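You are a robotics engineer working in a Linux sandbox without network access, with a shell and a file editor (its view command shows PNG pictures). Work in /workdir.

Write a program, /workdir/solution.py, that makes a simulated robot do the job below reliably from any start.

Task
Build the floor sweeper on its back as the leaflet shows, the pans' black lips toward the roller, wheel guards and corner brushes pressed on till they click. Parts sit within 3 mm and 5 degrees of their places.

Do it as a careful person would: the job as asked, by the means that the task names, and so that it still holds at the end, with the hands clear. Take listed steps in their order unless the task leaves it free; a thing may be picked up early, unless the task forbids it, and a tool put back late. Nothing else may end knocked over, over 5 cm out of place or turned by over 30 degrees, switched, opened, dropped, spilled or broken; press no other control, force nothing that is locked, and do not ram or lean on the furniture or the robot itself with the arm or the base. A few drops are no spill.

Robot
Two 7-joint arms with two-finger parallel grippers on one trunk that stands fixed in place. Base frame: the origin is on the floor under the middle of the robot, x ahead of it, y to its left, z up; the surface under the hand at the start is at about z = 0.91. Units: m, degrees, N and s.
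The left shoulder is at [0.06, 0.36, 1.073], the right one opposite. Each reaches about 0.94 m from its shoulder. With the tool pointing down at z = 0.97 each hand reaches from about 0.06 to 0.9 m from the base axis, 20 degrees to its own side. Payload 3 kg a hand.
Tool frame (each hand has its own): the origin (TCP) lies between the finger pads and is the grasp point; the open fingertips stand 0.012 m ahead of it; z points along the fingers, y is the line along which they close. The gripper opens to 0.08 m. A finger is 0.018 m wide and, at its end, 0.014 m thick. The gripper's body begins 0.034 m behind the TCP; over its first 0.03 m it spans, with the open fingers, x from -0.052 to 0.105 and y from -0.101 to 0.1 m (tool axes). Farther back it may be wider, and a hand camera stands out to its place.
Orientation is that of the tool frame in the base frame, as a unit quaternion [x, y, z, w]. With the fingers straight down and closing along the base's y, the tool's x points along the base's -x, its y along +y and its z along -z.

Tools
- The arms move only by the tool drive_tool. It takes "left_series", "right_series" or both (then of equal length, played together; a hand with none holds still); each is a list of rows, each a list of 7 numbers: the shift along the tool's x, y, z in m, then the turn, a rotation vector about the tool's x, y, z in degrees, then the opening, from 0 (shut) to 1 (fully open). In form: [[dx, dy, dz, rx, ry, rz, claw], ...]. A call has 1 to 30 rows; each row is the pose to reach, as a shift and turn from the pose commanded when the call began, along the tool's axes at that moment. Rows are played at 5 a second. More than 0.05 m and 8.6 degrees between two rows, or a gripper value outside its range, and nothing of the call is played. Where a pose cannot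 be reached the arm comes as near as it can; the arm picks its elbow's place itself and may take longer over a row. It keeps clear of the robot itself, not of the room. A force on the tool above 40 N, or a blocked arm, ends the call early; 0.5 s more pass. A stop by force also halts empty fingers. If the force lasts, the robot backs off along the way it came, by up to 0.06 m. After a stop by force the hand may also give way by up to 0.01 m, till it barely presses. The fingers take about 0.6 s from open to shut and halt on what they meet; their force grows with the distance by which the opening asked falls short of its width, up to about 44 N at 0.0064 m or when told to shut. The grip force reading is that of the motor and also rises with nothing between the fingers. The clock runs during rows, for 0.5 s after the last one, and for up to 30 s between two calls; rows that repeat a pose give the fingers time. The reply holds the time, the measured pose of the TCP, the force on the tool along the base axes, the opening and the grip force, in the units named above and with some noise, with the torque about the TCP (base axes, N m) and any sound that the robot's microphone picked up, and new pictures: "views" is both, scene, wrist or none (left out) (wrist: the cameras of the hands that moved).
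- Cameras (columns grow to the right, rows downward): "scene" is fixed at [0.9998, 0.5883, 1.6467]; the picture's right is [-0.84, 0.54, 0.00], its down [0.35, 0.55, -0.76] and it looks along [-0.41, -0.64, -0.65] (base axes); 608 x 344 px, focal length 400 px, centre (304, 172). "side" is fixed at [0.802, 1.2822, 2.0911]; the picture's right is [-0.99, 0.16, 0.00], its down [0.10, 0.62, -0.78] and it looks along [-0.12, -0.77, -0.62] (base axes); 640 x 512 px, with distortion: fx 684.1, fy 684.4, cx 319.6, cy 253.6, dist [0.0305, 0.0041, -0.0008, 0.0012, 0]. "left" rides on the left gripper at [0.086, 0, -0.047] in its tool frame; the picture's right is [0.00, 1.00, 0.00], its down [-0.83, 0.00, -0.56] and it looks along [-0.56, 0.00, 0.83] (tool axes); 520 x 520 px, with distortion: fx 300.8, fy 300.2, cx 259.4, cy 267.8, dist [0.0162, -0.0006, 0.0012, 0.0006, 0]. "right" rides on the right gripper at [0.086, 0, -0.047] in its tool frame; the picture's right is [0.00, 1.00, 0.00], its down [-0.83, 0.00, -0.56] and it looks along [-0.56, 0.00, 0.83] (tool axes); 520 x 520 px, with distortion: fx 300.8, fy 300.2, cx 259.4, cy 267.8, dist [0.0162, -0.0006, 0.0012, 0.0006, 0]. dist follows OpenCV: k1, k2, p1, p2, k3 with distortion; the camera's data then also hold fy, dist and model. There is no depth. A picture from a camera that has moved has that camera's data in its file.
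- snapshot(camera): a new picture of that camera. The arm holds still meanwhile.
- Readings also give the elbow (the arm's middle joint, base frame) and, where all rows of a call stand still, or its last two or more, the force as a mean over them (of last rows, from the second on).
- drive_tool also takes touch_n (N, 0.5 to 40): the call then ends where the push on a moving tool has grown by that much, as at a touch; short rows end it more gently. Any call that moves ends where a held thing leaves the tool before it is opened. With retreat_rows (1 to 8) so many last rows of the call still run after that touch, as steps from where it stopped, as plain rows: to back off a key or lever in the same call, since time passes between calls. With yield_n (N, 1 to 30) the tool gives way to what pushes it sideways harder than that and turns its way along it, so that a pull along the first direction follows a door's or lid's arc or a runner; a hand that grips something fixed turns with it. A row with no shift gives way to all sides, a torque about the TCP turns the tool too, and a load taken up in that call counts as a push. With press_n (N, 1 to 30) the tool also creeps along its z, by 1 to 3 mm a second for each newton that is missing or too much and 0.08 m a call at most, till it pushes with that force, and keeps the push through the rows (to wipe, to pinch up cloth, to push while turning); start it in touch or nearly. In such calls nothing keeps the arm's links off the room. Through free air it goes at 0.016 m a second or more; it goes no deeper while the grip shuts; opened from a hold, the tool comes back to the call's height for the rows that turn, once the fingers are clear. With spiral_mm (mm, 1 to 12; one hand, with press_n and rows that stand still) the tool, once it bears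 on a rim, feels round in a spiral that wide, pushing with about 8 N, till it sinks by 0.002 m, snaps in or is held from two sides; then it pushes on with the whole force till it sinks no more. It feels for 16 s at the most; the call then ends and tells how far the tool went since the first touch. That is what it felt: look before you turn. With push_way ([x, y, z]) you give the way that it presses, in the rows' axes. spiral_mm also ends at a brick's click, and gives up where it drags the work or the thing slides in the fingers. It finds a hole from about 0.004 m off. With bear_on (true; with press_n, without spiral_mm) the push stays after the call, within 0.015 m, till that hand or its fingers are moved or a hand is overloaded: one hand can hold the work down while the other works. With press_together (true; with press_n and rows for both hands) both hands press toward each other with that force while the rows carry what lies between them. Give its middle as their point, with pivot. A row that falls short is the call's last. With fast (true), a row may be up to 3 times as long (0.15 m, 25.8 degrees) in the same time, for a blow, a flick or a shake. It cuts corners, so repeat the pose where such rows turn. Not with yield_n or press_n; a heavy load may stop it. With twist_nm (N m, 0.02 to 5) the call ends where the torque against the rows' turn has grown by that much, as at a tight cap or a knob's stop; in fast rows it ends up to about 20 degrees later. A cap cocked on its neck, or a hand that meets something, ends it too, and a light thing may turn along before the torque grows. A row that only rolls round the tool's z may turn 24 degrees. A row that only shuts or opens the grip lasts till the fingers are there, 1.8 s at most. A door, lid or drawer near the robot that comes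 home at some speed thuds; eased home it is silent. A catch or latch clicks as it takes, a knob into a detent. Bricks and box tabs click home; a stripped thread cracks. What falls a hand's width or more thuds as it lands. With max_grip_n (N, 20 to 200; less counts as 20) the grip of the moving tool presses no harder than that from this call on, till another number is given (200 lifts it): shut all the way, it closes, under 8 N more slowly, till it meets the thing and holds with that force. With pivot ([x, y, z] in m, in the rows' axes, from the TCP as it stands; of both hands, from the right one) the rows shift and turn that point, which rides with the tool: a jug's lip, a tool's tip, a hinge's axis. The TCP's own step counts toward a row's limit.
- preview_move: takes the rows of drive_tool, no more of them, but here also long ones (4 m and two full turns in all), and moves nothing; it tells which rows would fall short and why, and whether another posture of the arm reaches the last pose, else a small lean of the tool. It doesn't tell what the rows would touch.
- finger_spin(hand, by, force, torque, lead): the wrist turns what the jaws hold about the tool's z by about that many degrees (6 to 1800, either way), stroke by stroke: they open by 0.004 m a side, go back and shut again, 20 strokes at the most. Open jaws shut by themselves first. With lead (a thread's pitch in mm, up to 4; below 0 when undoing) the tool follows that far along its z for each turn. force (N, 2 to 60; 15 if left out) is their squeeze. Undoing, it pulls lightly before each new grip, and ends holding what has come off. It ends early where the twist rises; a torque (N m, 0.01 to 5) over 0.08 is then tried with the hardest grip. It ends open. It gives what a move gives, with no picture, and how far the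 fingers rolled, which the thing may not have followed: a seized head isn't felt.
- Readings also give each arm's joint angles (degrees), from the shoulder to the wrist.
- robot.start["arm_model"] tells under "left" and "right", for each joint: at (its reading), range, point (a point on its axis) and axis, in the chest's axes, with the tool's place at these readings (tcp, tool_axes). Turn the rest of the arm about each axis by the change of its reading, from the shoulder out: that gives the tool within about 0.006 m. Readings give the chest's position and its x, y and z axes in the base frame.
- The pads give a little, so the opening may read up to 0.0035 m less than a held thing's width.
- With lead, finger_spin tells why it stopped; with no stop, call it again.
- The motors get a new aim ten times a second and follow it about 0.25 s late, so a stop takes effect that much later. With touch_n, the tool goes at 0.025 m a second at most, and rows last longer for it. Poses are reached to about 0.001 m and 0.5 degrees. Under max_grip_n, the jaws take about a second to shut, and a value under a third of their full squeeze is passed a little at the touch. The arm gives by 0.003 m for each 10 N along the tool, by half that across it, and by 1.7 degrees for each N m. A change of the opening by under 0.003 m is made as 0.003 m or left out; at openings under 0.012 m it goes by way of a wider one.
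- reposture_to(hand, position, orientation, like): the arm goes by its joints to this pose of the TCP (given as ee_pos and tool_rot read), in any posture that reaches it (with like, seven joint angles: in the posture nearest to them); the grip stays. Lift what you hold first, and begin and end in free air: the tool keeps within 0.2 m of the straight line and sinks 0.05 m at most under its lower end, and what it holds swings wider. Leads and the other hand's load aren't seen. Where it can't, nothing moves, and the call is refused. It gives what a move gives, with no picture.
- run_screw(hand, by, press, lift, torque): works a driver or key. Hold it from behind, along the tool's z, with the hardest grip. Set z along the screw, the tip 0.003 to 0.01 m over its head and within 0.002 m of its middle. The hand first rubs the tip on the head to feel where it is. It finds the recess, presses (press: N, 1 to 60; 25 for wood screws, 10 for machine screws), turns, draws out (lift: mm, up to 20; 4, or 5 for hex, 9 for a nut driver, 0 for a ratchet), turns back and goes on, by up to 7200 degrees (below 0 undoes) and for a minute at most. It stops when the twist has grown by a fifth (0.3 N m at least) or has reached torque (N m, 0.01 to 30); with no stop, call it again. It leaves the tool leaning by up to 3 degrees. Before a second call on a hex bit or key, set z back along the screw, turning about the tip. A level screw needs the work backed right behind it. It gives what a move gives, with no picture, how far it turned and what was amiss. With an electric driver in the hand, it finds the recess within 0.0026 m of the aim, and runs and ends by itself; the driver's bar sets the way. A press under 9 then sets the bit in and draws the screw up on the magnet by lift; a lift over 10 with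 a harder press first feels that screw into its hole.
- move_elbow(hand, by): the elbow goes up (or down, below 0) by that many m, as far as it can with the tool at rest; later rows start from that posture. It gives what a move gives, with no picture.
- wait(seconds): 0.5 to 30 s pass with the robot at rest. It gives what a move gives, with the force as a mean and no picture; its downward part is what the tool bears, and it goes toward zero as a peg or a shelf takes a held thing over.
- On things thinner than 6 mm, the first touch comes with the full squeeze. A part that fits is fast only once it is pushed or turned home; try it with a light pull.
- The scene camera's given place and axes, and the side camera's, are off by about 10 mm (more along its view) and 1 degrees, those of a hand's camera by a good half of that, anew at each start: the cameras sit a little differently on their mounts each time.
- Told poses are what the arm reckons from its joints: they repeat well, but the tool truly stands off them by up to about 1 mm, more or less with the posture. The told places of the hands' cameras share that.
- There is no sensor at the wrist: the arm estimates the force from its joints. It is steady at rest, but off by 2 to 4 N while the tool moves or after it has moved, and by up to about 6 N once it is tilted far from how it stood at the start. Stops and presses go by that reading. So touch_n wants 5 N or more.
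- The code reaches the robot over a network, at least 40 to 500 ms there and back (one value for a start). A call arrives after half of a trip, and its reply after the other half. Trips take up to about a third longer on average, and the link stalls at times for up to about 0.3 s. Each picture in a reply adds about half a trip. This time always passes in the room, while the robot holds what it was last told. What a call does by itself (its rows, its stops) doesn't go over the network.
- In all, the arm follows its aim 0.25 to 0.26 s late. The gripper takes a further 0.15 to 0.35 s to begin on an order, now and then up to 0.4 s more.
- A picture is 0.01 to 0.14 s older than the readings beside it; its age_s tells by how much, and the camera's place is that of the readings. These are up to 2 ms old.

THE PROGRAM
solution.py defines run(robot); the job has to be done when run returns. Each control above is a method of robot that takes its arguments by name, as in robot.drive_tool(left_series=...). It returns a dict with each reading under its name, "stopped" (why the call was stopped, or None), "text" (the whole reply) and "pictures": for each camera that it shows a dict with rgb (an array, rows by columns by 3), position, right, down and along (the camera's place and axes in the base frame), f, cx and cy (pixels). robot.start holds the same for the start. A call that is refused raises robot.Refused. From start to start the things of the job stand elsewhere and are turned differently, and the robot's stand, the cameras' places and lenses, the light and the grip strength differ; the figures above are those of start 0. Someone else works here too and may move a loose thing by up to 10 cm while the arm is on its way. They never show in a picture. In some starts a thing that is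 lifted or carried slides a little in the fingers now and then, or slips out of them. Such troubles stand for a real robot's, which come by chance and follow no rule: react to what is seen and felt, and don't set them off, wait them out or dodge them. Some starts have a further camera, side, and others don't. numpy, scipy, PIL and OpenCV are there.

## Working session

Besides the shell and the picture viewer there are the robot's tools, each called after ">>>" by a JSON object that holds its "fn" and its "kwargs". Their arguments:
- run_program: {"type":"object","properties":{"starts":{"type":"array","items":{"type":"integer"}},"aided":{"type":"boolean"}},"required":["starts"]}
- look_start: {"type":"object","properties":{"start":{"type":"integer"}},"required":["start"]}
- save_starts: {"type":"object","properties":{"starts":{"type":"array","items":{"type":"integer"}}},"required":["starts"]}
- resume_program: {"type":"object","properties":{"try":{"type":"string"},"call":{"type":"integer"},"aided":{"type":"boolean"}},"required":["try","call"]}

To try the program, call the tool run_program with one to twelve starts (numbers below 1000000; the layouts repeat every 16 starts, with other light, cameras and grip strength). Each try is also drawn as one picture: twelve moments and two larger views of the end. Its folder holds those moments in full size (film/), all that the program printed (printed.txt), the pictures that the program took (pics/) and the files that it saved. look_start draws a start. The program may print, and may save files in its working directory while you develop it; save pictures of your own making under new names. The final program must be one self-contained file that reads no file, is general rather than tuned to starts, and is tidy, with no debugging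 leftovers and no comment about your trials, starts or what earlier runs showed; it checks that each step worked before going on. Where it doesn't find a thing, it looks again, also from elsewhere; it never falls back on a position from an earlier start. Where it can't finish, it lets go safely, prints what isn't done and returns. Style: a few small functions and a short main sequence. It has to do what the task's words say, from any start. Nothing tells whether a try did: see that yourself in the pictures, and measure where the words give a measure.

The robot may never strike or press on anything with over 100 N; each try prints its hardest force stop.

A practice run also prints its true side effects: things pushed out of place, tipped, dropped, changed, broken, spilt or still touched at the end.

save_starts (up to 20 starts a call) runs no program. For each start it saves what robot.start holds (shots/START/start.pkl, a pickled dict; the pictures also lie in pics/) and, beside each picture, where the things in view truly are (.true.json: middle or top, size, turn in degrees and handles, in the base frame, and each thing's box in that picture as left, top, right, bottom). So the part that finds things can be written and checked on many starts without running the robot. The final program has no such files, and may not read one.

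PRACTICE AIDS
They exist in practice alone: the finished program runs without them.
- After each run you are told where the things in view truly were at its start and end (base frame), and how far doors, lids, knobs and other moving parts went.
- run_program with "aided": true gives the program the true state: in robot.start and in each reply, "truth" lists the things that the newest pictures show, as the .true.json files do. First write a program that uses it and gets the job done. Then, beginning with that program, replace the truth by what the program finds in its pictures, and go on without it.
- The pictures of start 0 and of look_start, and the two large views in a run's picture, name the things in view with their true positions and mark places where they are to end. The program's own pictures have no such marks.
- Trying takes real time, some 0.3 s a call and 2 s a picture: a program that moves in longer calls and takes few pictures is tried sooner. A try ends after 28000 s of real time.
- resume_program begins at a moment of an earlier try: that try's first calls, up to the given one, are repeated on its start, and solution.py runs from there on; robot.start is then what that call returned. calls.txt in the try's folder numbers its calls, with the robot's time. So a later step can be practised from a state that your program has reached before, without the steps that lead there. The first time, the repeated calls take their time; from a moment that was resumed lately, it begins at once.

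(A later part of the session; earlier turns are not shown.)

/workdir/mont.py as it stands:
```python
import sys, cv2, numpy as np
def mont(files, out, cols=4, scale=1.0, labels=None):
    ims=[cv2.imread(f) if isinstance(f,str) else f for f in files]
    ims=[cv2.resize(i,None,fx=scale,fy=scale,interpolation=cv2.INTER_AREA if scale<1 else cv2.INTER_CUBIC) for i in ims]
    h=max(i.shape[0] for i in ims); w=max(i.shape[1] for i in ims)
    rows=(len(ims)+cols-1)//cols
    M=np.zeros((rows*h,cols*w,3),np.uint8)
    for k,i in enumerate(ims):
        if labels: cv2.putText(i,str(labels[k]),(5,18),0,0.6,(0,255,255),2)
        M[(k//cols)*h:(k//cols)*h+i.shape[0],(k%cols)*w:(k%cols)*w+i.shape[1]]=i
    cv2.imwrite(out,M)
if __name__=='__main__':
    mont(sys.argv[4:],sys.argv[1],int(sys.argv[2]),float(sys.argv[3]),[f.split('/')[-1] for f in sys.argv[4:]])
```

```bash
cd /workdir && cat src/e_plan.py src/f_bench.py
```

```text
# ---------------------------------------------------------------- the parts and how to hold them

@dataclass(eq=False)
class Thing:
    """Something on the counter; seat is its pose in the housing's frame once it is built in."""
    kind: str
    pose: np.ndarray
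    seat: np.ndarray = None


class Relief:
    """How high things stand on the counter round the housing, on a millimetre grid."""

    def __init__(self, housing, things):
        self.to_grid = shift(0.75, 0.5) @ turn(z=-heading(housing[:3, 0])) @ shift(*-at(housing)[:2], -COUNTER_Z)
        heights = np.zeros((1100, 1500), np.float32)
        for solids, pose in things:
            for solid in solids:
                cells = np.clip(moved(self.to_grid @ pose, solid.corners)[:, 1::-1] / MM, 0, np.subtract(heights.shape, 1))
                area = tuple(slice(int(low), int(high) + 1) for low, high in zip(cells.min(0), cells.max(0)))
                y, x = np.mgrid[area] * MM
                heights[area] = np.maximum(heights[area], solid.top(self.to_grid @ pose, x, y))
        self.swollen = [cv2.dilate(heights, cv2.getStructuringElement(cv2.MORPH_ELLIPSE, (n, n))) for n in (3, 11)]

    def room(self, pose, points):
        """How far points at a pose are above everything, if that were 1 mm wider, and if it were 5 mm wider."""
        x, y, z = moved(self.to_grid @ pose, points).T
        rows, columns = np.clip(y / MM + 0.5, 0, 1099).astype(int), np.clip(x / MM + 0.5, 0, 1499).astype(int)
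        return [(z - heights[rows, columns]).min() for heights in self.swollen]


# The fingers pass a part's width along its y and close with their tips no lower than tips (mm in its frame).
# They may do so off the middle along its x, leaning about y and rolled about x. Twins leave it looking the same.
# Depth is how far above its seat it can first meet the housing.
Kind = namedtuple("Kind", "seats twins depth width tips offsets leans rolls")


def seats(xs, ys, z, yaw=0):
    return [shift(x * MM, y * MM, z * MM) @ turn(z=yaw) for x in xs for y in ys]


def up_to(limit, step):
    return range(-limit, limit + 1, step)


ENDS = [turn(z=0), turn(z=180)]
KINDS = {
    "comb": Kind(seats([0], [0], 4), ENDS, 36, 11.5, 1.5, up_to(80, 10), up_to(40, 5), up_to(12, 2)),
    "roller": Kind(seats([0], [0], 34.5), ENDS, 10, 41.5, -8, up_to(60, 15), up_to(40, 5), up_to(42, 1)),
    "pan": Kind(seats([0], [58.5], 4) + seats([0], [-58.5], 4, 180), ENDS[:1], 36, 7.5, 37.5, up_to(10, 10), up_to(30, 5), up_to(6, 3)),
    "wheel": Kind(seats([-105.5, 105.5], [58, -58], 32, 90), [end @ turn(y=a) for end in ENDS for a in up_to(30, 15)],
                  15, 14, 10, [0], [0], [0]),
    "guard": Kind(seats([-105.5, 105.5], [0], 40), ENDS, 16, 32.5, 5.5, [0], up_to(20, 10), [0]),
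    "brush": Kind(seats([-105, 105], [115, -115], 32), [turn(z=a) for a in range(0, 360, 15)], 9, 35, 1.5, [0], up_to(30, 10), [0]),
}
SPARE = 7 * MM
HOVER = 55 * MM

# A plan takes the part as if it were turned by twin, with the tool at grasp in that frame, to a target in the housing's.
Plan = namedtuple("Plan", "cost arm part twin grasp target")
NO_PLAN = Plan(np.inf, None, None, None, None, None)


@functools.cache
def grasps(kind):
    """The ways to hold a part, as (cost, the tool's pose in the part's frame), the plainest first."""
    spec, ways = KINDS[kind], []
    for offset, lean, end, higher in itertools.product(spec.offsets, spec.leans, ENDS, (0, 1.5, 3, 4.5)):
        pose = turn(y=lean) @ end @ DOWN
        height = spec.tips + higher - moved(pose, [(-9, 0, 12), (9, 0, 12)])[:, 2].min()
        ways.append((abs(offset) / 20 + abs(lean) / 10 + higher ** 2 / 6, shift(offset * MM, 0, height * MM) @ pose))
    return sorted(ways, key=first)


def hazard(pose, jaws, relief):
    """How near the hand comes to things at a pose and on its way there; infinite if it would meet them."""
    hand, wide_hand = np.min([relief.room(pose @ shift(z=-back), HAND_SKIN) for back in (0, 0.02, HOVER)], axis=0)
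    tips, wide_tips = relief.room(pose, jaws) if hand > 0.7 * MM else (0, 0)
    return 8 * MM / hand + (wide_hand < 0) + 0.5 * (wide_tips < 0) if tips > 0.7 * MM else np.inf


def easiest(arm, poses, costs, limit, jaws, relief):
    """Of some poses with their costs, the least awkward one that stays under a limit, as (cost, index)."""
    distance, twist = arm.wrist(poses)
    costs = costs + (twist / 150) ** 2 + 3 * (1 + poses[:, 2, 2]) + ramp(distance, 0.7, 0.72)
    costs[~(arm.reaches(poses) & arm.reaches(shift(z=HOVER) @ poses))] = np.inf
    best = np.inf, 0
    for index in np.argsort(costs):
        if costs[index] >= min(best[0], limit):
            break
        best = min(best, (costs[index] + hazard(poses[index], jaws, relief), index))
    return best


def plan(bench, part, targets, arms, relief):
    """The best arm and grasp to take a part from where it lies to one of the targets."""
    spec, best = KINDS[part.kind], NO_PLAN
    jaws = jaws_skin(round(spec.width * MM + SPARE, 3))
    turns = np.array([twin @ turn(x=roll) for twin in spec.twins for roll in spec.rolls])
    rolling = np.tile(np.abs(spec.rolls) / (20 if part.kind == "roller" else 4), len(spec.twins))
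    places = np.array([target @ twin for target in targets for twin in spec.twins])
    for (cost, grasp), arm in itertools.product(grasps(part.kind), arms):
        cost += 0.7 * (arm is not bench.active)
        if cost < best.cost:
            cost, take = easiest(arm, part.pose @ turns @ grasp, cost + rolling, best.cost, jaws, relief)
        if cost < best.cost:
            cost, place = easiest(arm, bench.housing.pose @ places @ grasp, cost, best.cost, jaws, relief)
        if cost < best.cost:
            best = Plan(cost, arm, part, turns[take], grasp, places[place])
    return best


# ---------------------------------------------------------------- the bench

CRUISE = 68 * MM
CEILING = COUNTER_Z + 0.18


def raised(pose, body):
    """The pose, lifted until the body's points pass over all parts."""
    return shift(z=max(COUNTER_Z + CRUISE - moved(pose, body)[:, 2].min(), 0)) @ pose


class Trouble(Exception):
    """A step went wrong in a way that calls for a new look and a new try."""


class Bench:
    """What is known of the counter, and the arms that work at it."""

    def __init__(self, robot):
        self.robot = robot
        self.arms = [Arm(robot, side) for side in ("left", "right")]
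        self.active = None
        self.housing = Thing("housing", None)
        self.things = [self.housing]

    def all(self, kind):
        return [thing for thing in self.things if thing.kind == kind]

    def solids(self, *but):
        return [(SHAPES[thing.kind], thing.pose) for thing in self.things if thing not in but]

    def relief(self, *but):
        return Relief(self.housing.pose, self.solids(*but, *(arm.load for arm in self.arms)))

    def set_housing(self, pose):
        self.housing.pose = pose
        for thing in self.things:
            if thing.seat is not None:
                thing.pose = pose @ thing.seat

    def use(self, arm):
        """Makes room for an arm by parking the other."""
        if self.active not in (None, arm):
            self.travel(self.active, self.active.parked())
        self.active = arm

    def route(self, arm, goal):
        """Poses that rise, pass over the parts and clear of tall things, and come down at the goal."""
        body, relief, frame = arm.body(), self.relief(), self.housing.pose

        def drawn_in(pose, x=None):
            u, v, w = moved(inverse(frame), at(pose))
            return shift(*moved(frame, (u if x is None else x, min(v, -0.03), w)) - at(pose)) @ pose

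        start, end, routes = raised(arm.aim, body), raised(goal, body), []
        for stops in ([], [drawn_in(start)], [drawn_in(end)], [drawn_in(start), drawn_in(end)],
                      [drawn_in(start, 0)], [drawn_in(end, 0)], [drawn_in(start, 0), drawn_in(end, 0)]):
            poses = [raised(pose, body) for pose in arm.path(start, *stops, end)]
            room = min(min(relief.room(pose, body)[1] for pose in poses), 10 * MM)
            routes.append((room - 0.01 * sum(not arm.reaches(pose) for pose in poses), poses))
            if routes[-1][0] >= 10 * MM:
                break
        return arm.path(arm.aim, start) + max(routes, key=first)[1] + arm.path(end, goal)

    def travel(self, arm, goal):
        if arm.play(self.route(arm, goal)):
            raise Trouble(f"the {arm.side} arm was stopped on its way: {arm.reply['stopped']}")

    def vantage(self, arm, target, turns, pitches, height=0.17):
        """The first free pose from which a hand's camera sees the target, or None."""
        relief, toward = self.relief(), heading(target - arm.shoulder)
        for pitch, yaw in itertools.product(pitches, turns):
            pose = stance((0, 0, 0), toward + yaw, (0, -pitch, 0))
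            eye, sight = moved(pose, at(arm.mount)), moved(pose, (-0.45, 0, 0.89))
            pose = shift(*target - eye + sight * (COUNTER_Z + height + eye[2] - target[2]) / sight[2]) @ pose
            if arm.reaches(pose) and relief.room(pose, arm.body())[1] > 0.03:
                return pose
        return None

    def inspect(self, arm, target, turns=(0, 40, -40), pitches=(-20, -10, 0, 10, 20, 30), height=0.17):
        """A list with a view of the target, which is empty if the arm cannot get one."""
        pose = self.vantage(arm, target, turns, pitches, height)
        if pose is None:
            return []
        self.use(arm)
        self.travel(arm, pose)
        return [arm.look()]


# ---------------------------------------------------------------- the first look round

def glimpse_housing(bench):
    """The housing's rough place from the fixed cameras, with its y away from the robot."""
    picture = bench.robot.snapshot(camera="scene")["pictures"]["scene"]
    pose = search([View(picture, camera_pose(picture))], MARKS["housing"], shift(0.55, 0, COUNTER_Z), (0.6, 0.9),
                  range(0, 180, 5), 1, 8 * MM)[0][1]
    return pose if pose[:2, 1] @ at(pose)[:2] > 0 else pose @ turn(z=180)


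def solve_mount(arm, views, fits, housing):
    """The camera's mount and the housing's pose that agree best with fits from several sides, and the misses."""
    corners = np.array([(x, y, 0.04) for x in (-0.1, 0.1) for y in (-0.1, 0.1)])
    seen = [moved(inverse(view.camera) @ found.pose, corners) for view, found in zip(views, fits)]

    def poses(x):
        return arm.told_mount @ from_steps(x[:6]), housing @ shift(*x[6:8]) @ turn(z=x[8])

    def misses(x):
        mount, pose = poses(x)
        return np.array([moved(v.tool @ mount, points) - moved(pose, corners) for v, points in zip(views, seen)]) / MM

    x = least_squares(lambda x: np.r_[misses(x).ravel(), x[:3] / 0.01, x[3:6]], np.zeros(9), loss="cauchy",
                      x_scale=[MM] * 3 + [0.1] * 3 + [MM] * 2 + [0.1]).x
    return *poses(x), np.sqrt((misses(x) ** 2).mean((1, 2)))


def calibrate(bench, arm):
    """Measures how a hand's camera sits, from views of the housing. Returns them, or none if they disagree."""
    views, shape, housing = [], SHAPES["housing"], bench.housing.pose
    for yaw, pitch in ((0, -15), (0, 15), (-60, -10), (-110, -10), (30, 10), (70, -25), (110, -10), (150, -10)):
        target = moved(housing, (0, 0, 0.03))
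        yaw += heading(housing[:3, 1]) - heading(target - arm.shoulder)
        views += bench.inspect(arm, target, [yaw], [pitch], 0.175)
        if len(views) == 1:
            housing = search(views, MARKS["housing"], housing, (0.3, 0.3), up_to(15, 3), 1, 4 * MM)[0][1]
    if len(views) < 3:
        return []
    guesses = [search([view], MARKS["housing"], housing, (0.22, 0.22), up_to(8, 2), 1, 4 * MM)[0][1] for view in views]
    fits = [fit(v, shape, guess, (10, 10, 10, 1.5, 1.5, 3), windows=(20, 14, 10, 6, 3, 2)) for v, guess in zip(views, guesses)]
    for _ in range(2):
        good = [k for k in range(len(fits)) if fits[k].score > 0.75 * max(found.score for found in fits)]
        arm.mount, housing, misses = solve_mount(arm, [views[k] for k in good], [fits[k] for k in good], housing)
        views = [arm.view(view.picture) for view in views]
        fits = [fit(view, shape, housing, (3, 3, 3, 1, 1, 1), windows=(8, 5, 3, 2)) for view in views]
    note("calibrated", arm, housing, misses, fits)
    if len(misses) < 3 or np.median(misses) > 1 or np.median([found.score for found in fits]) < 0.6:
        return []
    bench.set_housing(housing)
    return views


# Where a thing's own frame lies from the frame of its marks, and the step between the turns that are tried.
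RESTS = {"roller": [shift(z=30 * MM)], "pan": [end @ shift(y=25 * MM) for end in ENDS]}
YAW_STEPS = {"comb": 3, "pan": 3, "rack": 4, "guard": 5, "roller": 6, "brush": 180}
FLAT = (5, 5, 0.4, 0.3, 0.3, 4)
GOOD = 0.5


def doubt_of(kind, doubt):
    """A doubt without the turn that leaves a round part as it is."""
    axis = {"roller": 3, "wheel": 4, "brush": 5}.get(kind)
    return [0.01 if k == axis else value for k, value in enumerate(doubt)]


def measure(views, kind, guess, doubt, others):
    """Fits a thing in the two views that show it best. Returns the better pose with their mean score."""
    points = moved(guess, np.vstack([solid.corners for solid in SHAPES[kind]]))

    def worth(view):
        pixels, inside = view.project(points)
        shown = np.mean(inside * sample(clues_in(view)["clear"], pixels[None])[0])
        return shown ** 3 * unit(at(guess) - at(view.camera))[2] ** 2 / apart(view.camera, guess)

    ranked = sorted(views, key=worth, reverse=True)
    fits = [fit(view, SHAPES[kind], guess, doubt_of(kind, doubt), others)
            for view in ranked[:2] if worth(view) >= 0.5 * worth(ranked[0])]
    return max(fits, key=lambda found: found.score)._replace(score=np.mean([found.score for found in fits]))


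def is_free(relief, kind, pose):
    """Whether nothing known stands where this thing is to be."""
    tops = np.vstack([(solid.corners + solid.middle) / 2 for solid in SHAPES[kind]])
    return relief.room(pose, tops)[0] > -2 * MM


def discover(bench, views, kind, count, frame, size):
    """Adds up to so many things of a kind to the bench, from those that the views show round a frame."""
    relief, others, found = bench.relief(), bench.solids(), []
    for merit, place in search(views, MARKS[kind], frame, size, range(-90, 90, YAW_STEPS[kind]), count + 4, 3 * MM):
        for guess in (place @ rest for rest in RESTS.get(kind, [np.eye(4)])):
            if is_free(relief, kind, guess):
                seen = measure(views, kind, guess, FLAT, others)
                found.append((merit * seen.score, seen))
    note("discover", bench, kind, found)
    wanted = len(bench.all(kind)) + count
    for merit, seen in sorted(found, key=first, reverse=True):
        if len(bench.all(kind)) < wanted and seen.score > GOOD and merit > 0.12 and is_free(bench.relief(), kind, seen.pose):
            bench.things.append(Thing(kind, seen.pose))


def take_stock(bench, views):
    """Looks in the views for whatever is still missing."""
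    frame, size = bench.housing.pose @ shift(y=0.05), (0.55, 0.38)
    for kind in ("rack", "roller", "guard", "pan", "comb", "brush"):
        missing = (len(KINDS[kind].seats) if kind in KINDS else 1) - len(bench.all(kind))
        if missing:
            discover(bench, views, kind, missing, frame, size)
    if not bench.all("cradle"):
        bench.things += [Thing("cradle", roller.pose @ shift(z=-30 * MM)) for roller in bench.all("roller")]
    for rack, x in itertools.product(bench.all("rack"), (-114, -38, 38, 114)):
        guess = rack.pose @ shift(x * MM, 0, 32 * MM)
        if all(apart(guess, wheel.pose) > 0.02 for wheel in bench.all("wheel")) and len(bench.all("wheel")) < 4:
            seen = measure(views, "wheel", guess, (2, 2, 0.5, 1, 1, 2), bench.solids())
            note("discover", bench, "wheel", [(seen.score, seen)])
            if seen.score > 0.35:
                bench.things.append(Thing("wheel", seen.pose))


def look_over(bench, arm, turns):
    """Views of the counter round the housing, where this arm is the nearest."""
    spots = [(-0.26, -0.1), (-0.26, 0.03), (-0.26, 0.16), (-0.03, 0.18), (0, -0.15),
             (0.2, -0.1), (0.34, -0.1), (0.34, 0.05), (0.33, 0.22), (0.18, 0.13)]
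    targets = [moved(bench.housing.pose, (x, y, 0.02)) for x, y in spots]
    return [view for target in targets if arm is min(bench.arms, key=lambda a: np.linalg.norm(a.shoulder - target))
            for view in bench.inspect(arm, target, turns)]


def look_at_leaflet(bench, arm):
    """Finds the tall things behind the housing, from three views side by side."""
    frame, views = bench.housing.pose, []
    for x in (-0.06, 0.06, 0.18):
        poses = [stance(moved(frame, (x, y, 0.17)), heading(frame[:3, 1]), (0, -30, 0)) for y in (0, 0.05, -0.06, 0.1)]
        for pose in [pose for pose in poses if arm.reaches(pose)][:1]:
            bench.travel(arm, pose)
            views.append(arm.look())
    bench.things.append(Thing("leaflet", find_leaflet(views, frame)))
    merit, pose = search(views, MARKS["bottle"], frame @ shift(y=0.25), (0.55, 0.25), [0], 1, 5 * MM)[0]
    if merit > 0.4:
        bench.things.append(Thing("bottle", pose))
    return views


def survey(bench):
    """Calibrates the hands that reach the housing, and finds everything on the counter."""
    for arm in bench.arms:
        arm.move(shift(z=min(CEILING - at(arm.pose)[2], 0)) @ arm.pose)
    bench.housing.pose = glimpse_housing(bench)
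    bench.arms.sort(key=lambda arm: np.linalg.norm(arm.shoulder - at(bench.housing.pose)))
    bench.active, views = bench.arms[1], []
    bench.arms = [arm for arm in bench.arms if np.linalg.norm(arm.shoulder - at(bench.housing.pose)) < 0.85]
    for arm in bench.arms:
        views += calibrate(bench, arm)
        if not bench.all("leaflet"):
            views += look_at_leaflet(bench, arm)
        views += look_over(bench, arm, (0, 40, -40))
    note("views", bench, views)
    take_stock(bench, views)
```

```bash
cd /workdir && cat src/g_work.py x/debug.py lg.py ev.py show.py build.sh ed.py
```

```text
# ---------------------------------------------------------------- taking and fitting parts

# Guesses of how a part sits in the fingers: how much better each must fit, its doubt, and where edges are sought.
HOLDS = [(0.0, (1, 1, 0.2, 0.2, 0.05, 0.4), (6, 4, 3, 2)), (0.06, (4, 1, 0.2, 0.2, 0.05, 0.4), (24, 16, 10, 6, 3, 2)),
         (0.18, (6, 1, 6, 0.3, 10, 0.4), (24, 16, 10, 6, 3, 2))]
CLICKING = ("guard", "brush")


def sighted(bench, view, thing, doubt=FLAT, windows=(12, 8, 5, 3, 2), tag="see"):
    """Fits a thing round where it is thought to be."""
    found = fit(view, SHAPES[thing.kind], thing.pose, doubt_of(thing.kind, doubt), bench.solids(thing), windows)
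    note("fit", tag, view, thing.kind, thing.pose, found, bench.solids(thing))
    return found


def check_hold(bench, arm, view):
    """Measures how the held part sits in the fingers."""
    part = arm.load
    if abs(arm.width - KINDS[part.kind].width * MM) > 5 * MM:
        raise Trouble(f"the {part.kind} is not between the fingers")
    fits = [(sighted(bench, view, part, doubt, windows, tag="held%d" % (100 * margin)), margin) for margin, doubt, windows in HOLDS]
    found = max(fits, key=lambda entry: entry[0].score - entry[1])[0]
    if found.score > 0.35:
        part.pose, arm.held = found.pose, inverse(view.tool) @ found.pose


def take(bench, way):
    """Picks a part up and lifts it clear."""
    arm, part = way.arm, way.part
    bench.use(arm)
    arm.opening = KINDS[part.kind].width * MM + SPARE
    bench.travel(arm, part.pose @ way.twin @ way.grasp @ shift(z=-HOVER))
    found = sighted(bench, arm.look(), part, tag="pick")
    if found.score < 0.35:
        raise Trouble(f"the {part.kind} is not where it was")
    part.pose = found.pose
    goal = part.pose @ way.twin @ way.grasp
    arm.move(goal @ shift(z=-HOVER))
    if arm.move(goal, pace=0.005, touch_n=8):
        raise Trouble(f"the fingers met something on their way to the {part.kind}")
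    arm.grip(0)
    note("gripped", part.kind, arm.width, arm.reply[arm.side + "_grip_force"], inverse(goal) @ arm.pose)
    x, _, z, _, lean, _ = to_steps(inverse(arm.pose) @ goal)
    arm.load, arm.held = part, from_steps((x, 0, z, 0, lean, 0)) @ inverse(way.grasp)
    free = shift(z=0.015) @ goal
    arm.origin = goal
    if arm.play(arm.path(goal, free, pace=0.005) + arm.path(free, raised(free, arm.body()), pace=0.015)):
        raise Trouble(f"lifting the {part.kind} was stopped: {arm.reply['stopped']}")
    check_hold(bench, arm, arm.look())


def lower(arm, target):
    """Lowers the held part onto a target, feeling for the way in if it lands on a rim. Returns whether it got there."""
    def height():
        return at(arm.pose @ arm.held)[2] - at(target)[2]

    goal = target @ inverse(arm.held) @ shift(*ERR.pop() if ERR else (0, 0, 0))
    near = shift(z=(KINDS[arm.load.kind].depth + 6) * MM) @ goal
    above = shift(z=at(arm.aim)[2] - at(goal)[2]) @ goal
    arm.move(above)
    arm.play(arm.path(above, near, pace=0.005) + arm.path(near, shift(z=-4 * MM) @ goal, pace=0.002), touch_n=6)
    note("down", inverse(target) @ arm.pose @ arm.held, arm.reply[arm.side + "_torque"])
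    limit, before = (4.3 if arm.load.kind in CLICKING else 3.3) * MM, np.inf
    while limit < height() < before - 2 * MM:
        before = height()
        arm.press(10, spiral_mm=4)
        note("spiral", inverse(target) @ arm.pose @ arm.held, arm.width)
    return height() < limit


def put(bench, way):
    """Sets the held part down at its target and lets go."""
    arm, part = way.arm, way.part
    arm.heard = ""
    for _ in range(4):
        bench.travel(arm, raised(bench.housing.pose @ way.target @ inverse(arm.held), arm.body()))
        view = arm.look()
        check_hold(bench, arm, view)
        found = sighted(bench, view, bench.housing, tag="place")
        if found.score < 0.35:
            raise Trouble("the housing is not where it was")
        bench.set_housing(found.pose)
        if lower(arm, bench.housing.pose @ way.target):
            break
    else:
        raise Trouble(f"the {part.kind} does not go in")
    arm.grip(KINDS[part.kind].width * MM + SPARE)
    arm.load, part.seat = None, way.target
    bench.set_housing(bench.housing.pose)
    arm.move(arm.aim @ shift(z=-HOVER), pace=0.015)
    view = arm.look()
    bench.set_housing(sighted(bench, view, bench.housing, tag="after").pose)
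    sighted(bench, view, part, (2, 2, 3, 2, 3, 2), tag="after")


def click_home(bench, arm, part):
    """Presses on a part's top with the shut fingertips until it clicks."""
    top = moved(part.pose, (0, 0, max(solid.corners[:, 2].max() for solid in SHAPES[part.kind])))
    tips = moved(arm.aim, [(x * MM, 0, 12 * MM) for x in (-9, 9)])
    lowest = tips[tips[:, 2] < tips[:, 2].min() + 1 * MM].mean(0)
    goal = shift(*top - lowest) @ arm.aim
    arm.grip(0)
    arm.move(shift(z=8 * MM) @ goal)
    arm.move(shift(z=-4 * MM) @ goal, pace=0.002, touch_n=6)
    note("top", inverse(goal) @ arm.pose)
    for force in (22, 26, 30):
        if "snap" not in arm.heard:
            arm.press(force)
            note("pressed", force, inverse(goal) @ arm.pose, arm.reply[arm.side + "_contact_force"])
    arm.move(shift(z=0.02) @ goal, pace=0.005)


def free_seats(bench, kind):
    taken = [part.seat for part in bench.all(kind) if part.seat is not None]
    return [seat for seat in KINDS[kind].seats if all(apart(seat, other) > 0.01 for other in taken)]


def choose(bench, kind):
    """The next move for a kind of part: the easiest of those that share the parts out best among the seats."""
    parts, seats = [part for part in bench.all(kind) if part.seat is None], free_seats(bench, kind)
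    reliefs = [bench.relief(part) for part in parts]
    ways = [[plan(bench, part, [seat], bench.arms, relief) for seat in seats] for part, relief in zip(parts, reliefs)]
    rows, columns = linear_sum_assignment([[min(way.cost, 100) for way in row] for row in ways])
    return min((ways[row][column] for row, column in zip(rows, columns)), key=first)


ERR = []


def look_again(bench):
    """Lets go of what the hand may hold, and takes stock of the loose things anew."""
    arm = bench.active
    spot = at(arm.pose) * (1, 1, 0) + (0, 0, COUNTER_Z + 0.02)
    if arm.load and arm.width > 4 * MM:
        note("still held", arm.load.kind, arm.width)
        bench.travel(arm, raised(arm.origin, arm.body()))
        arm.move(arm.origin, pace=0.005, touch_n=6)
        arm.grip(arm.width + SPARE)
    arm.load = None
    arm.move(shift(z=0.08) @ arm.aim, pace=0.015)
    views = bench.inspect(arm, spot) + bench.inspect(arm, spot, (60, -60, 100, -100))
    note("views", bench, views)
    bench.things = [thing for thing in bench.things if thing.seat is not None or thing.kind in ("housing", "leaflet", "bottle", "cradle")]
    for arm in sorted(bench.arms, key=lambda arm: arm is not bench.active):
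        views += look_over(bench, arm, (0, 40, -40))
    take_stock(bench, views)
    note("views", bench, [])


def run(robot):
    bench = Bench(robot)
    survey(bench)
    for kind in KINDS:
        for _ in range(len(KINDS[kind].seats) + 3):
            if not free_seats(bench, kind) or all(part.seat is not None for part in bench.all(kind)):
                break
            way = choose(bench, kind)
            if way.arm is None:
                print("no way for", kind)
                break
            note("plan", kind, way.arm.side, way.cost, way.twin, way.grasp, way.target)
            try:
                take(bench, way)
                put(bench, way)
                if kind in CLICKING:
                    click_home(bench, way.arm, way.part)
            except Trouble as trouble:
                print(kind, trouble)
                note("TROUBLE", str(trouble), inverse(bench.housing.pose) @ way.arm.pose, way.arm.width)
                look_again(bench)


import pickle, time
LOG = open("log.txt", "w", buffering=1)
def fmt(T):
    s = to_steps(T); return '[%.1f %.1f %.1f | %.2f %.2f %.2f]' % (*s[:3] * 1000, *s[3:])
def say(*a): print(*a, file=LOG)
COUNT = itertools.count()
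def keep(tag, view, things, others):
    k = next(COUNT)
    pic = dict(view.picture); pic["rgb"] = cv2.imencode(".png", pic["rgb"])[1]
    names = {id(v): n for n, v in SHAPES.items()}
    pickle.dump(dict(tag=tag, pic=pic, camera=view.camera, tool=view.tool, blind=[([(s.corners / MM) for s in ss], T) for ss, T in view.blind],
                     things=things, others=[(names[id(s)], T) for s, T in others]), open("k%03d_%s.pkl" % (k, tag), "wb"))
    return k
def note(what, *a):
    if what == "calibrated":
        arm, H, misses, fits = a
        say("cal", arm.side, fmt(inverse(arm.told_mount) @ arm.mount), fmt(H), misses.round(2), [round(float(f.score), 2) for f in fits])
    elif what == "discover":
        b, kind, found = a
        say("  ", kind, *["%.2f/%.2f(%d,%d)" % (m, f.score, *(at(inverse(b.housing.pose) @ f.pose)[:2] * 1000)) for m, f in sorted(found, key=first, reverse=True)[:7]])
    elif what == "views":
        b, views = a
        for v in views: keep("survey", v, [(t.kind, t.pose) for t in b.things], [])
        say("views", len(views), [(t.kind, fmt(inverse(b.housing.pose) @ t.pose)) for t in b.things[1:]])
    elif what == "fit":
        tag, view, kind, guess, found, others = a
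        k = keep(tag + "_" + kind, view, [(kind, found.pose)], others)
        mid = moved(found.pose, (0, 0, MID[kind] * MM)); tr = [np.subtract(t["centre"], mid) for t in TRUTH if t["name"].endswith(kind)]
        d = min(tr, key=np.linalg.norm) @ found.pose[:3, :3] * 1000 if tr else None
        say("   k%d" % k, tag, kind, "%.2f n%d" % (found.score, found.seen), found.support[[0, 1, 2, 4]].round(1), fmt(inverse(guess) @ found.pose), "" if d is None else "T%s" % d.round().astype(int))
    else:
        say(what, *[fmt(x) if isinstance(x, np.ndarray) and x.shape == (4, 4) else round(x, 4) if isinstance(x, float) else x for x in a])
MID = dict(comb=4.5, roller=0, pan=24, wheel=0, guard=7, brush=12, housing=24.5, rack=18)
TRUTH = []
_run = run
class Spy:
    def __init__(s, robot): s.r = robot; s.start = robot.start; s.Refused = robot.Refused
    def __getattr__(s, n): return getattr(s.r, n)
    def snapshot(s, **k):
        r = s.r.snapshot(**k); t = r.get("truth")
        if t: TRUTH[:] = t["things"] if isinstance(t, dict) and "things" in t else [x for v in t.values() for x in (v["things"] if isinstance(v, dict) else v)] if isinstance(t, dict) else t
        return r
    def drive_tool(s, **k):
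        r = s.r.drive_tool(**k); st = r["stopped"]
        if r.get("heard"): say("      HEARD", r["heard"])
        if st and "as much as was asked" not in st: say("      STOP", r["clock"], st[:260])
        if "spiral_mm" in k: say("      SPIRAL", [l for l in r["text"].split("\n") if not l.startswith(("left", "right", "chest", "clock"))])
        return r
def run(robot): _run(Spy(robot))
import sys,glob,re
# lg.py RUNGLOB [from] [to] : compact log
for d in sorted(glob.glob('/workdir/runs/'+sys.argv[1]+('' if sys.argv[1][-1]=='/' else '*'))):
    print('==',d.strip('/').split('/')[-1]); L=open(d+'/log.txt').read().split('\n'); out=[]; held=[]
    for l in L:
        m=re.match(r'\s+k(\d+) (held\d+) (\w+) ([\d.]+) n\d+ \[.*?\] (\[.*?\]) ?(T.*)?',l)
        if m:
            held.append(m)
            if len(held)==3:
                b=max(held,key=lambda m:float(m[4])-int(m[2][4:])/100); out.append('   k%s %s %s %s %s'%(b[1],b[2],'/'.join(h[4][1:] for h in held),b[5],b[6] or '')); held=[]
        elif re.match(r'   [a-z]+ |views|      STOP.*it sank|      SPIRAL',l) or not l: continue
        else: out.append(re.sub(r' n\d+ \[.*?\]','',l).replace('-0.0 ','0 ').replace('-0.00','0').replace('0.00','0').replace(' 0.0 ',' 0 '))
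    a=int(sys.argv[2]) if len(sys.argv)>2 else 0; b=int(sys.argv[3]) if len(sys.argv)>3 else None
    print('\n'.join(x[:200] for x in out[a:b]))
import sys,glob,re
# ev.py RUNGLOB [n before]: only the lines round troubles
n=int(sys.argv[2]) if len(sys.argv)>2 else 6
import subprocess
for d in sorted(glob.glob('/workdir/runs/'+sys.argv[1]+'*')):
    L=[l for l in subprocess.run(['python3','lg.py',d.split('/')[-1]+'/'],capture_output=True,text=True).stdout.split('\n') if 'after housing' not in l]
    keep=set([0])
    for i,l in enumerate(L):
        if re.search('TROUBLE|STOP|thud',l): keep|=set(range(max(0,i-n),i+1))
    last=-1
    for i in sorted(keep):
        if i!=last+1: print('...')
        print(L[i]); last=i
from dev import *
import sys
run,cols,zoom=sys.argv[1],int(sys.argv[2]),float(sys.argv[3]); ims=[];L=[]
for a in sys.argv[4:]:
    for f in ([kf(run,int(a))] if a.isdigit() else sorted(glob.glob(f'runs/{run}/k*_{a}.pkl'))):
        v=loadk(f); ims.append(draw(v,[(SHAPES[k],T) for k,T in v.things],v.others,zoom)); L.append(f.split('/')[-1][:-4])
mont(ims,'v/a.png',cols,1,L)
#!/bin/bash
# build.sh [extra files]: joins the modules into solution.py
cd /workdir; cat src/[a-y]_*.py "$@" > solution.py; python3 -m py_compile solution.py; wc -l solution.py
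def sub(f,a,b):
    f=f if '/' in f else [g for g in __import__('glob').glob('/workdir/src/'+f+'_*.py')][0]
    s=open(f).read(); assert s.count(a)==1,(f,s.count(a),a); open(f,'w').write(s.replace(a,b))
def cut(f,a,b,new):
    f=f if '/' in f else [g for g in __import__('glob').glob('/workdir/src/'+f+'_*.py')][0]
    s=open(f).read(); i=s.index(a); j=s.index(b,i+1) if b else len(s); open(f,'w').write(s[:i]+new+s[j:])
```

```bash
cd /workdir && cat dev.py t3.py t6.py t8.py ds.py; ls runs; ls runs/015_start3 | head -30; ls shots; ls start0/pics
```

```text
import glob,json,pickle,cv2,numpy as np,time
from mont import mont
exec(''.join(open(f).read() for f in sorted(glob.glob('/workdir/src/[a-y]_*.py'))))
def loadpic(f):
    p=json.load(open(f[:-4]+'.json')); p['rgb']=cv2.imread(f)[...,::-1].copy(); return p
def draw(view,things,others=(),zoom=1.0,g=0.75,crop=None):
    im=(np.clip(view.image[...,::-1]*0.8,0,1)**g*255).astype(np.uint8)
    im=cv2.resize(im,None,fx=zoom,fy=zoom,interpolation=cv2.INTER_CUBIC); allp=[]
    for s,T in things:
        E=outline(view,s,T,[o for o in things if o[1] is not T]+list(others)); pts=E.points
        if not len(pts): continue
        f,a,c=find_edges(view,E,T,3); px=view.project(moved(T,pts))[0]; m=abs(((f-px)*a).sum(1)); allp.append(px)
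        for p,mm,cc in zip(px,m,c):
            cv2.circle(im,tuple(int(round(((q+.5)*zoom-.5)*16)) for q in p),16,(0,255,0) if mm<1.0 and cc>.5 else (0,255,255) if mm<1.5 and cc>.3 else (255,0,255),-1,cv2.LINE_AA,4)
    if crop and allp:
        c=(np.vstack(allp).mean(0)*zoom).astype(int); c=np.clip(c,crop//2,np.array(im.shape[1::-1])-crop//2); im=im[c[1]-crop//2:c[1]+crop//2,c[0]-crop//2:c[0]+crop//2]
    return np.ascontiguousarray(im)
def fmt(T):
    s=to_steps(T); return '[%.1f %.1f %.1f | %.2f %.2f %.2f]'%(*s[:3]*1000,*s[3:])
def truth(i):
    th={}
    for c in ('scene','side','left','right'):
        for f in glob.glob(f'/workdir/shots/{i%16}/pics/000_{c}.true.json'):
            for t in json.load(open(f))['things']: th[(t['name'],tuple(t['centre']))]=t
    o={}
    for t in th.values():
        k=t['name'].split()[-1]; o.setdefault(k,[]).append(shift(*t['centre'][:2],0.91)@turn(z=t['yaw']))
    return o
def loadk(f):
    d=pickle.load(open(f,'rb')); p=d['pic']; p['rgb']=cv2.imdecode(p['rgb'],1)
    v=View(p,d['camera'],d['tool'],[([Solid(c,'vague') for c in ss],T) for ss,T in d['blind']]); v.tag=d['tag']
    v.things=d['things']; v.others=[(SHAPES[k],T) for k,T in d['others']]; return v
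def kf(run,k): return glob.glob(f'/workdir/runs/{run}/k{k:03d}_*.pkl')[0]
from dev import *
import sys
class R: pass
def mock(s):
    r=R(); r.start=pickle.load(open(f'shots/{s}/start.pkl','rb')); b=Bench(r)
    tr=truth(s); H=tr['housing'][0]
    if H[:2,1]@at(H)[:2]<0: H=H@turn(z=180)
    b.housing.pose=H; b.things+=[Thing('leaflet',H@shift(0.09,0.245)),Thing('bottle',H@shift(-.26,.36))]
    for k,v in tr.items():
        for T in v:
            if k=='roller': b.things+=[Thing('cradle',T),Thing(k,T@shift(z=.03))]
            elif k=='wheel': b.things.append(Thing(k,T@shift(z=.032)@turn(z=90)))
            elif k=='rack': b.things.append(Thing(k,T@turn(z=90)))
            elif k!='housing': b.things.append(Thing(k,T))
    return b
if __name__=='__main__':
  for s in map(int,sys.argv[1:]):
    b=mock(s); H=b.housing.pose; out=[]; t0=time.time()
    for k in KINDS:
        for _ in KINDS[k].seats:
            P=choose(b,k)
            if not P.arm:
                p=[p for p in b.all(k) if p.seat is None][0]; out.append(k+':NONE(%d,%d)'%tuple(at(inverse(H)@p.pose)[:2]*1000)); p.seat=free_seats(b,k)[0]; b.set_housing(H); continue
            p=P.part; y,l=yaw_and_lean(p.pose@P.twin@P.grasp); b.active=P.arm
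            out.append('%s%s%.1f'%(k[0],P.arm.side[0].upper(),P.cost)+('(%d,%d,%d)'%(P.grasp[0,3]*1000,*l[1::-1].round()) if (abs(l).max()>1 or abs(P.grasp[0,3])>.001) and k!='wheel' else ''))
            p.seat=P.target; b.set_housing(H)
    print(s,'%.0fs'%(time.time()-t0),'H(%d,%d,%d)'%(*at(H)[:2]*1000,heading(H[:3,1])),*out,flush=True)
from ds import *
import sys
SL=grid(z=np.arange(-3,17,1.))
PV=grid(x=np.arange(-6,7,1.5),z=np.arange(-3,13,1.5),pitch=np.arange(-15,16,1.))
for ep in episodes(sys.argv[1:]):
    held=None
    for run,k,kind,T in ep[:3]:
        v=loadk(kf(run,k)); P=v.things[0][1]; true=moved(P,T*MM+(0,0,MID[kind]*MM))
        if held is None: held=inverse(v.tool)@P
        g=v.tool@held; S=SHAPES[kind]; t0=time.time()
        F=[fit(v,S,g,doubt_of(kind,(1,1,.2,.2,.05,.4)),v.others,(6,4,3,2)),
           hunt(v,S,g,np.array([shift(z=-z*MM)@g for z in np.arange(-3,17,1.)]),doubt_of(kind,(.5,1,1,.2,.05,.4)),v.others,2),
           hunt(v,S,g,v.tool@(PV if kind!='wheel' else grid(x=np.arange(-6,7,1.5),z=np.arange(-3,13,1.5)))@held,doubt_of(kind,(1.5,1,1.5,.2,1.5,.4)),v.others,3)]
        err=lambda f:((true-moved(f.pose,(0,0,MID[kind]*MM)))@f.pose[:3,:3]*1000).round().astype(int)
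        print(run[4:],k,kind,*['%.2f%s'%(f.score,err(f)) for f in F],'p%.1f'%to_steps(inverse(g)@F[2].pose)[4],'%.1fs'%(time.time()-t0),flush=True)
from dev import *
import sys
TR={1:87.9,5:99,6:50.4,8:97.6,11:81.2}
rows=[]
for run,s in (('009_start1',1),('015_start5',5),('015_start6',6),('015_start8',8),('015_start11',11),('015_start3',3),('015_start7',7),('014_start12',12)):
    vs=[loadk(f) for f in sorted(glob.glob(f'runs/{run}/k0[0-1]*_survey.pkl'))]
    H=vs[0].things[0][1]
    L=[v for v in vs if abs(yaw_and_lean(v.tool)[1][1]+30)<1 and abs((yaw_and_lean(v.tool)[0]-heading(H[:3,1])+180)%360-180)<2]
    F=find_leaflet(L,H); cell=5*MM
    xs, heights = np.meshgrid(np.arange(-0.4, 0.4, cell), np.arange(0, 0.25, cell)); sheet = np.stack([xs, heights * LEAFLET_LEAN, heights], -1)
    seen = [view.project(moved(F, sheet)) for view in L]
    layers = np.array([sample(clues_in(view)["detail"], pixels) * inside for view, (pixels, inside) in zip(L, seen)])
    prof=(layers.sum(0) ** 2 - (layers ** 2).sum(0)).sum(0)
    x0=at(inverse(H)@F)[0]*1000; out=[]
    for w in (60,80,100):
      for f in (lambda p:p,lambda p:np.sqrt(np.maximum(p,0))):
        k=sum(abs(np.arange(-42,43)*5-c)<=w/2 for c in(-136,0,136)); out.append(round(x0+xs[0,np.convolve(f(prof),k,'same').argmax()]*1000))
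    print(s,len(L),'true',TR.get(s),'old %.0f'%x0,out)
    im=np.zeros((*xs.shape,3)); n=0
    for v,(p,i) in zip(L,seen): im+=sample(v.image,p)*i[...,None]; n=n+i
    im=cv2.resize((np.clip(im/np.maximum(n,1)[...,None]*.8,0,1)*255).astype(np.uint8)[::-1,:,::-1],None,fx=4,fy=4)
    if s in TR:
        for e in(-210,210): cv2.line(im,(int((TR[s]-x0+e+400)*.8),0),(int((TR[s]-x0+e+400)*.8),200),(0,0,255))
    cv2.polylines(im,[np.c_[np.arange(len(prof))*4,199-prof/prof.max()*60].astype(np.int32)],False,(0,255,0)); rows.append(im)
mont(rows,'v/a.png',2,1,['']*8)
from dev import *
import re
def episodes(runs):
    """lists of (run,k,kind,true centre) for the held0 views of each grip"""
    for run in runs:
        ep=[]
        for l in open(f'runs/{run}/log.txt'):
            if l.startswith('plan') and ep: yield ep; ep=[]
            m=re.match(r'\s+k(\d+) held0 (\w+) .*T\[(.*)\]',l)
            if m: ep.append((run,int(m[1]),m[2],np.array(m[3].split(),float)))
        if ep: yield ep
MID = dict(comb=4.5, roller=0, pan=24, wheel=0, guard=7, brush=12, housing=24.5, rack=18)
002_start4
003_start4
004_start4
005_start14
006_start0
006_start4
006_start5
006_start7
007_start0
008_start12
009_start1
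010_start4
011_start4
012_start4
013_start4
014_start12
015_start11
015_start3
015_start5
015_start6
015_start7
015_start8
calls.txt
film
film.png
k000_survey.pkl
k001_survey.pkl
k002_survey.pkl
k003_survey.pkl
k004_survey.pkl
k005_survey.pkl
k006_survey.pkl
k007_survey.pkl
k008_survey.pkl
k009_survey.pkl
k010_survey.pkl
k011_survey.pkl
k012_survey.pkl
k013_survey.pkl
k014_survey.pkl
k015_survey.pkl
k016_survey.pkl
k017_survey.pkl
k018_survey.pkl
k019_survey.pkl
k020_survey.pkl
k021_survey.pkl
k022_survey.pkl
k023_survey.pkl
k024_survey.pkl
k025_survey.pkl
k026_pick_comb.pkl
0
1
10
11
12
13
14
15
2
3
4
5
6
7
8
9
000_left.json
000_left.png
000_right.json
000_right.png
000_scene.json
000_scene.png
000_side.json
000_side.png
```

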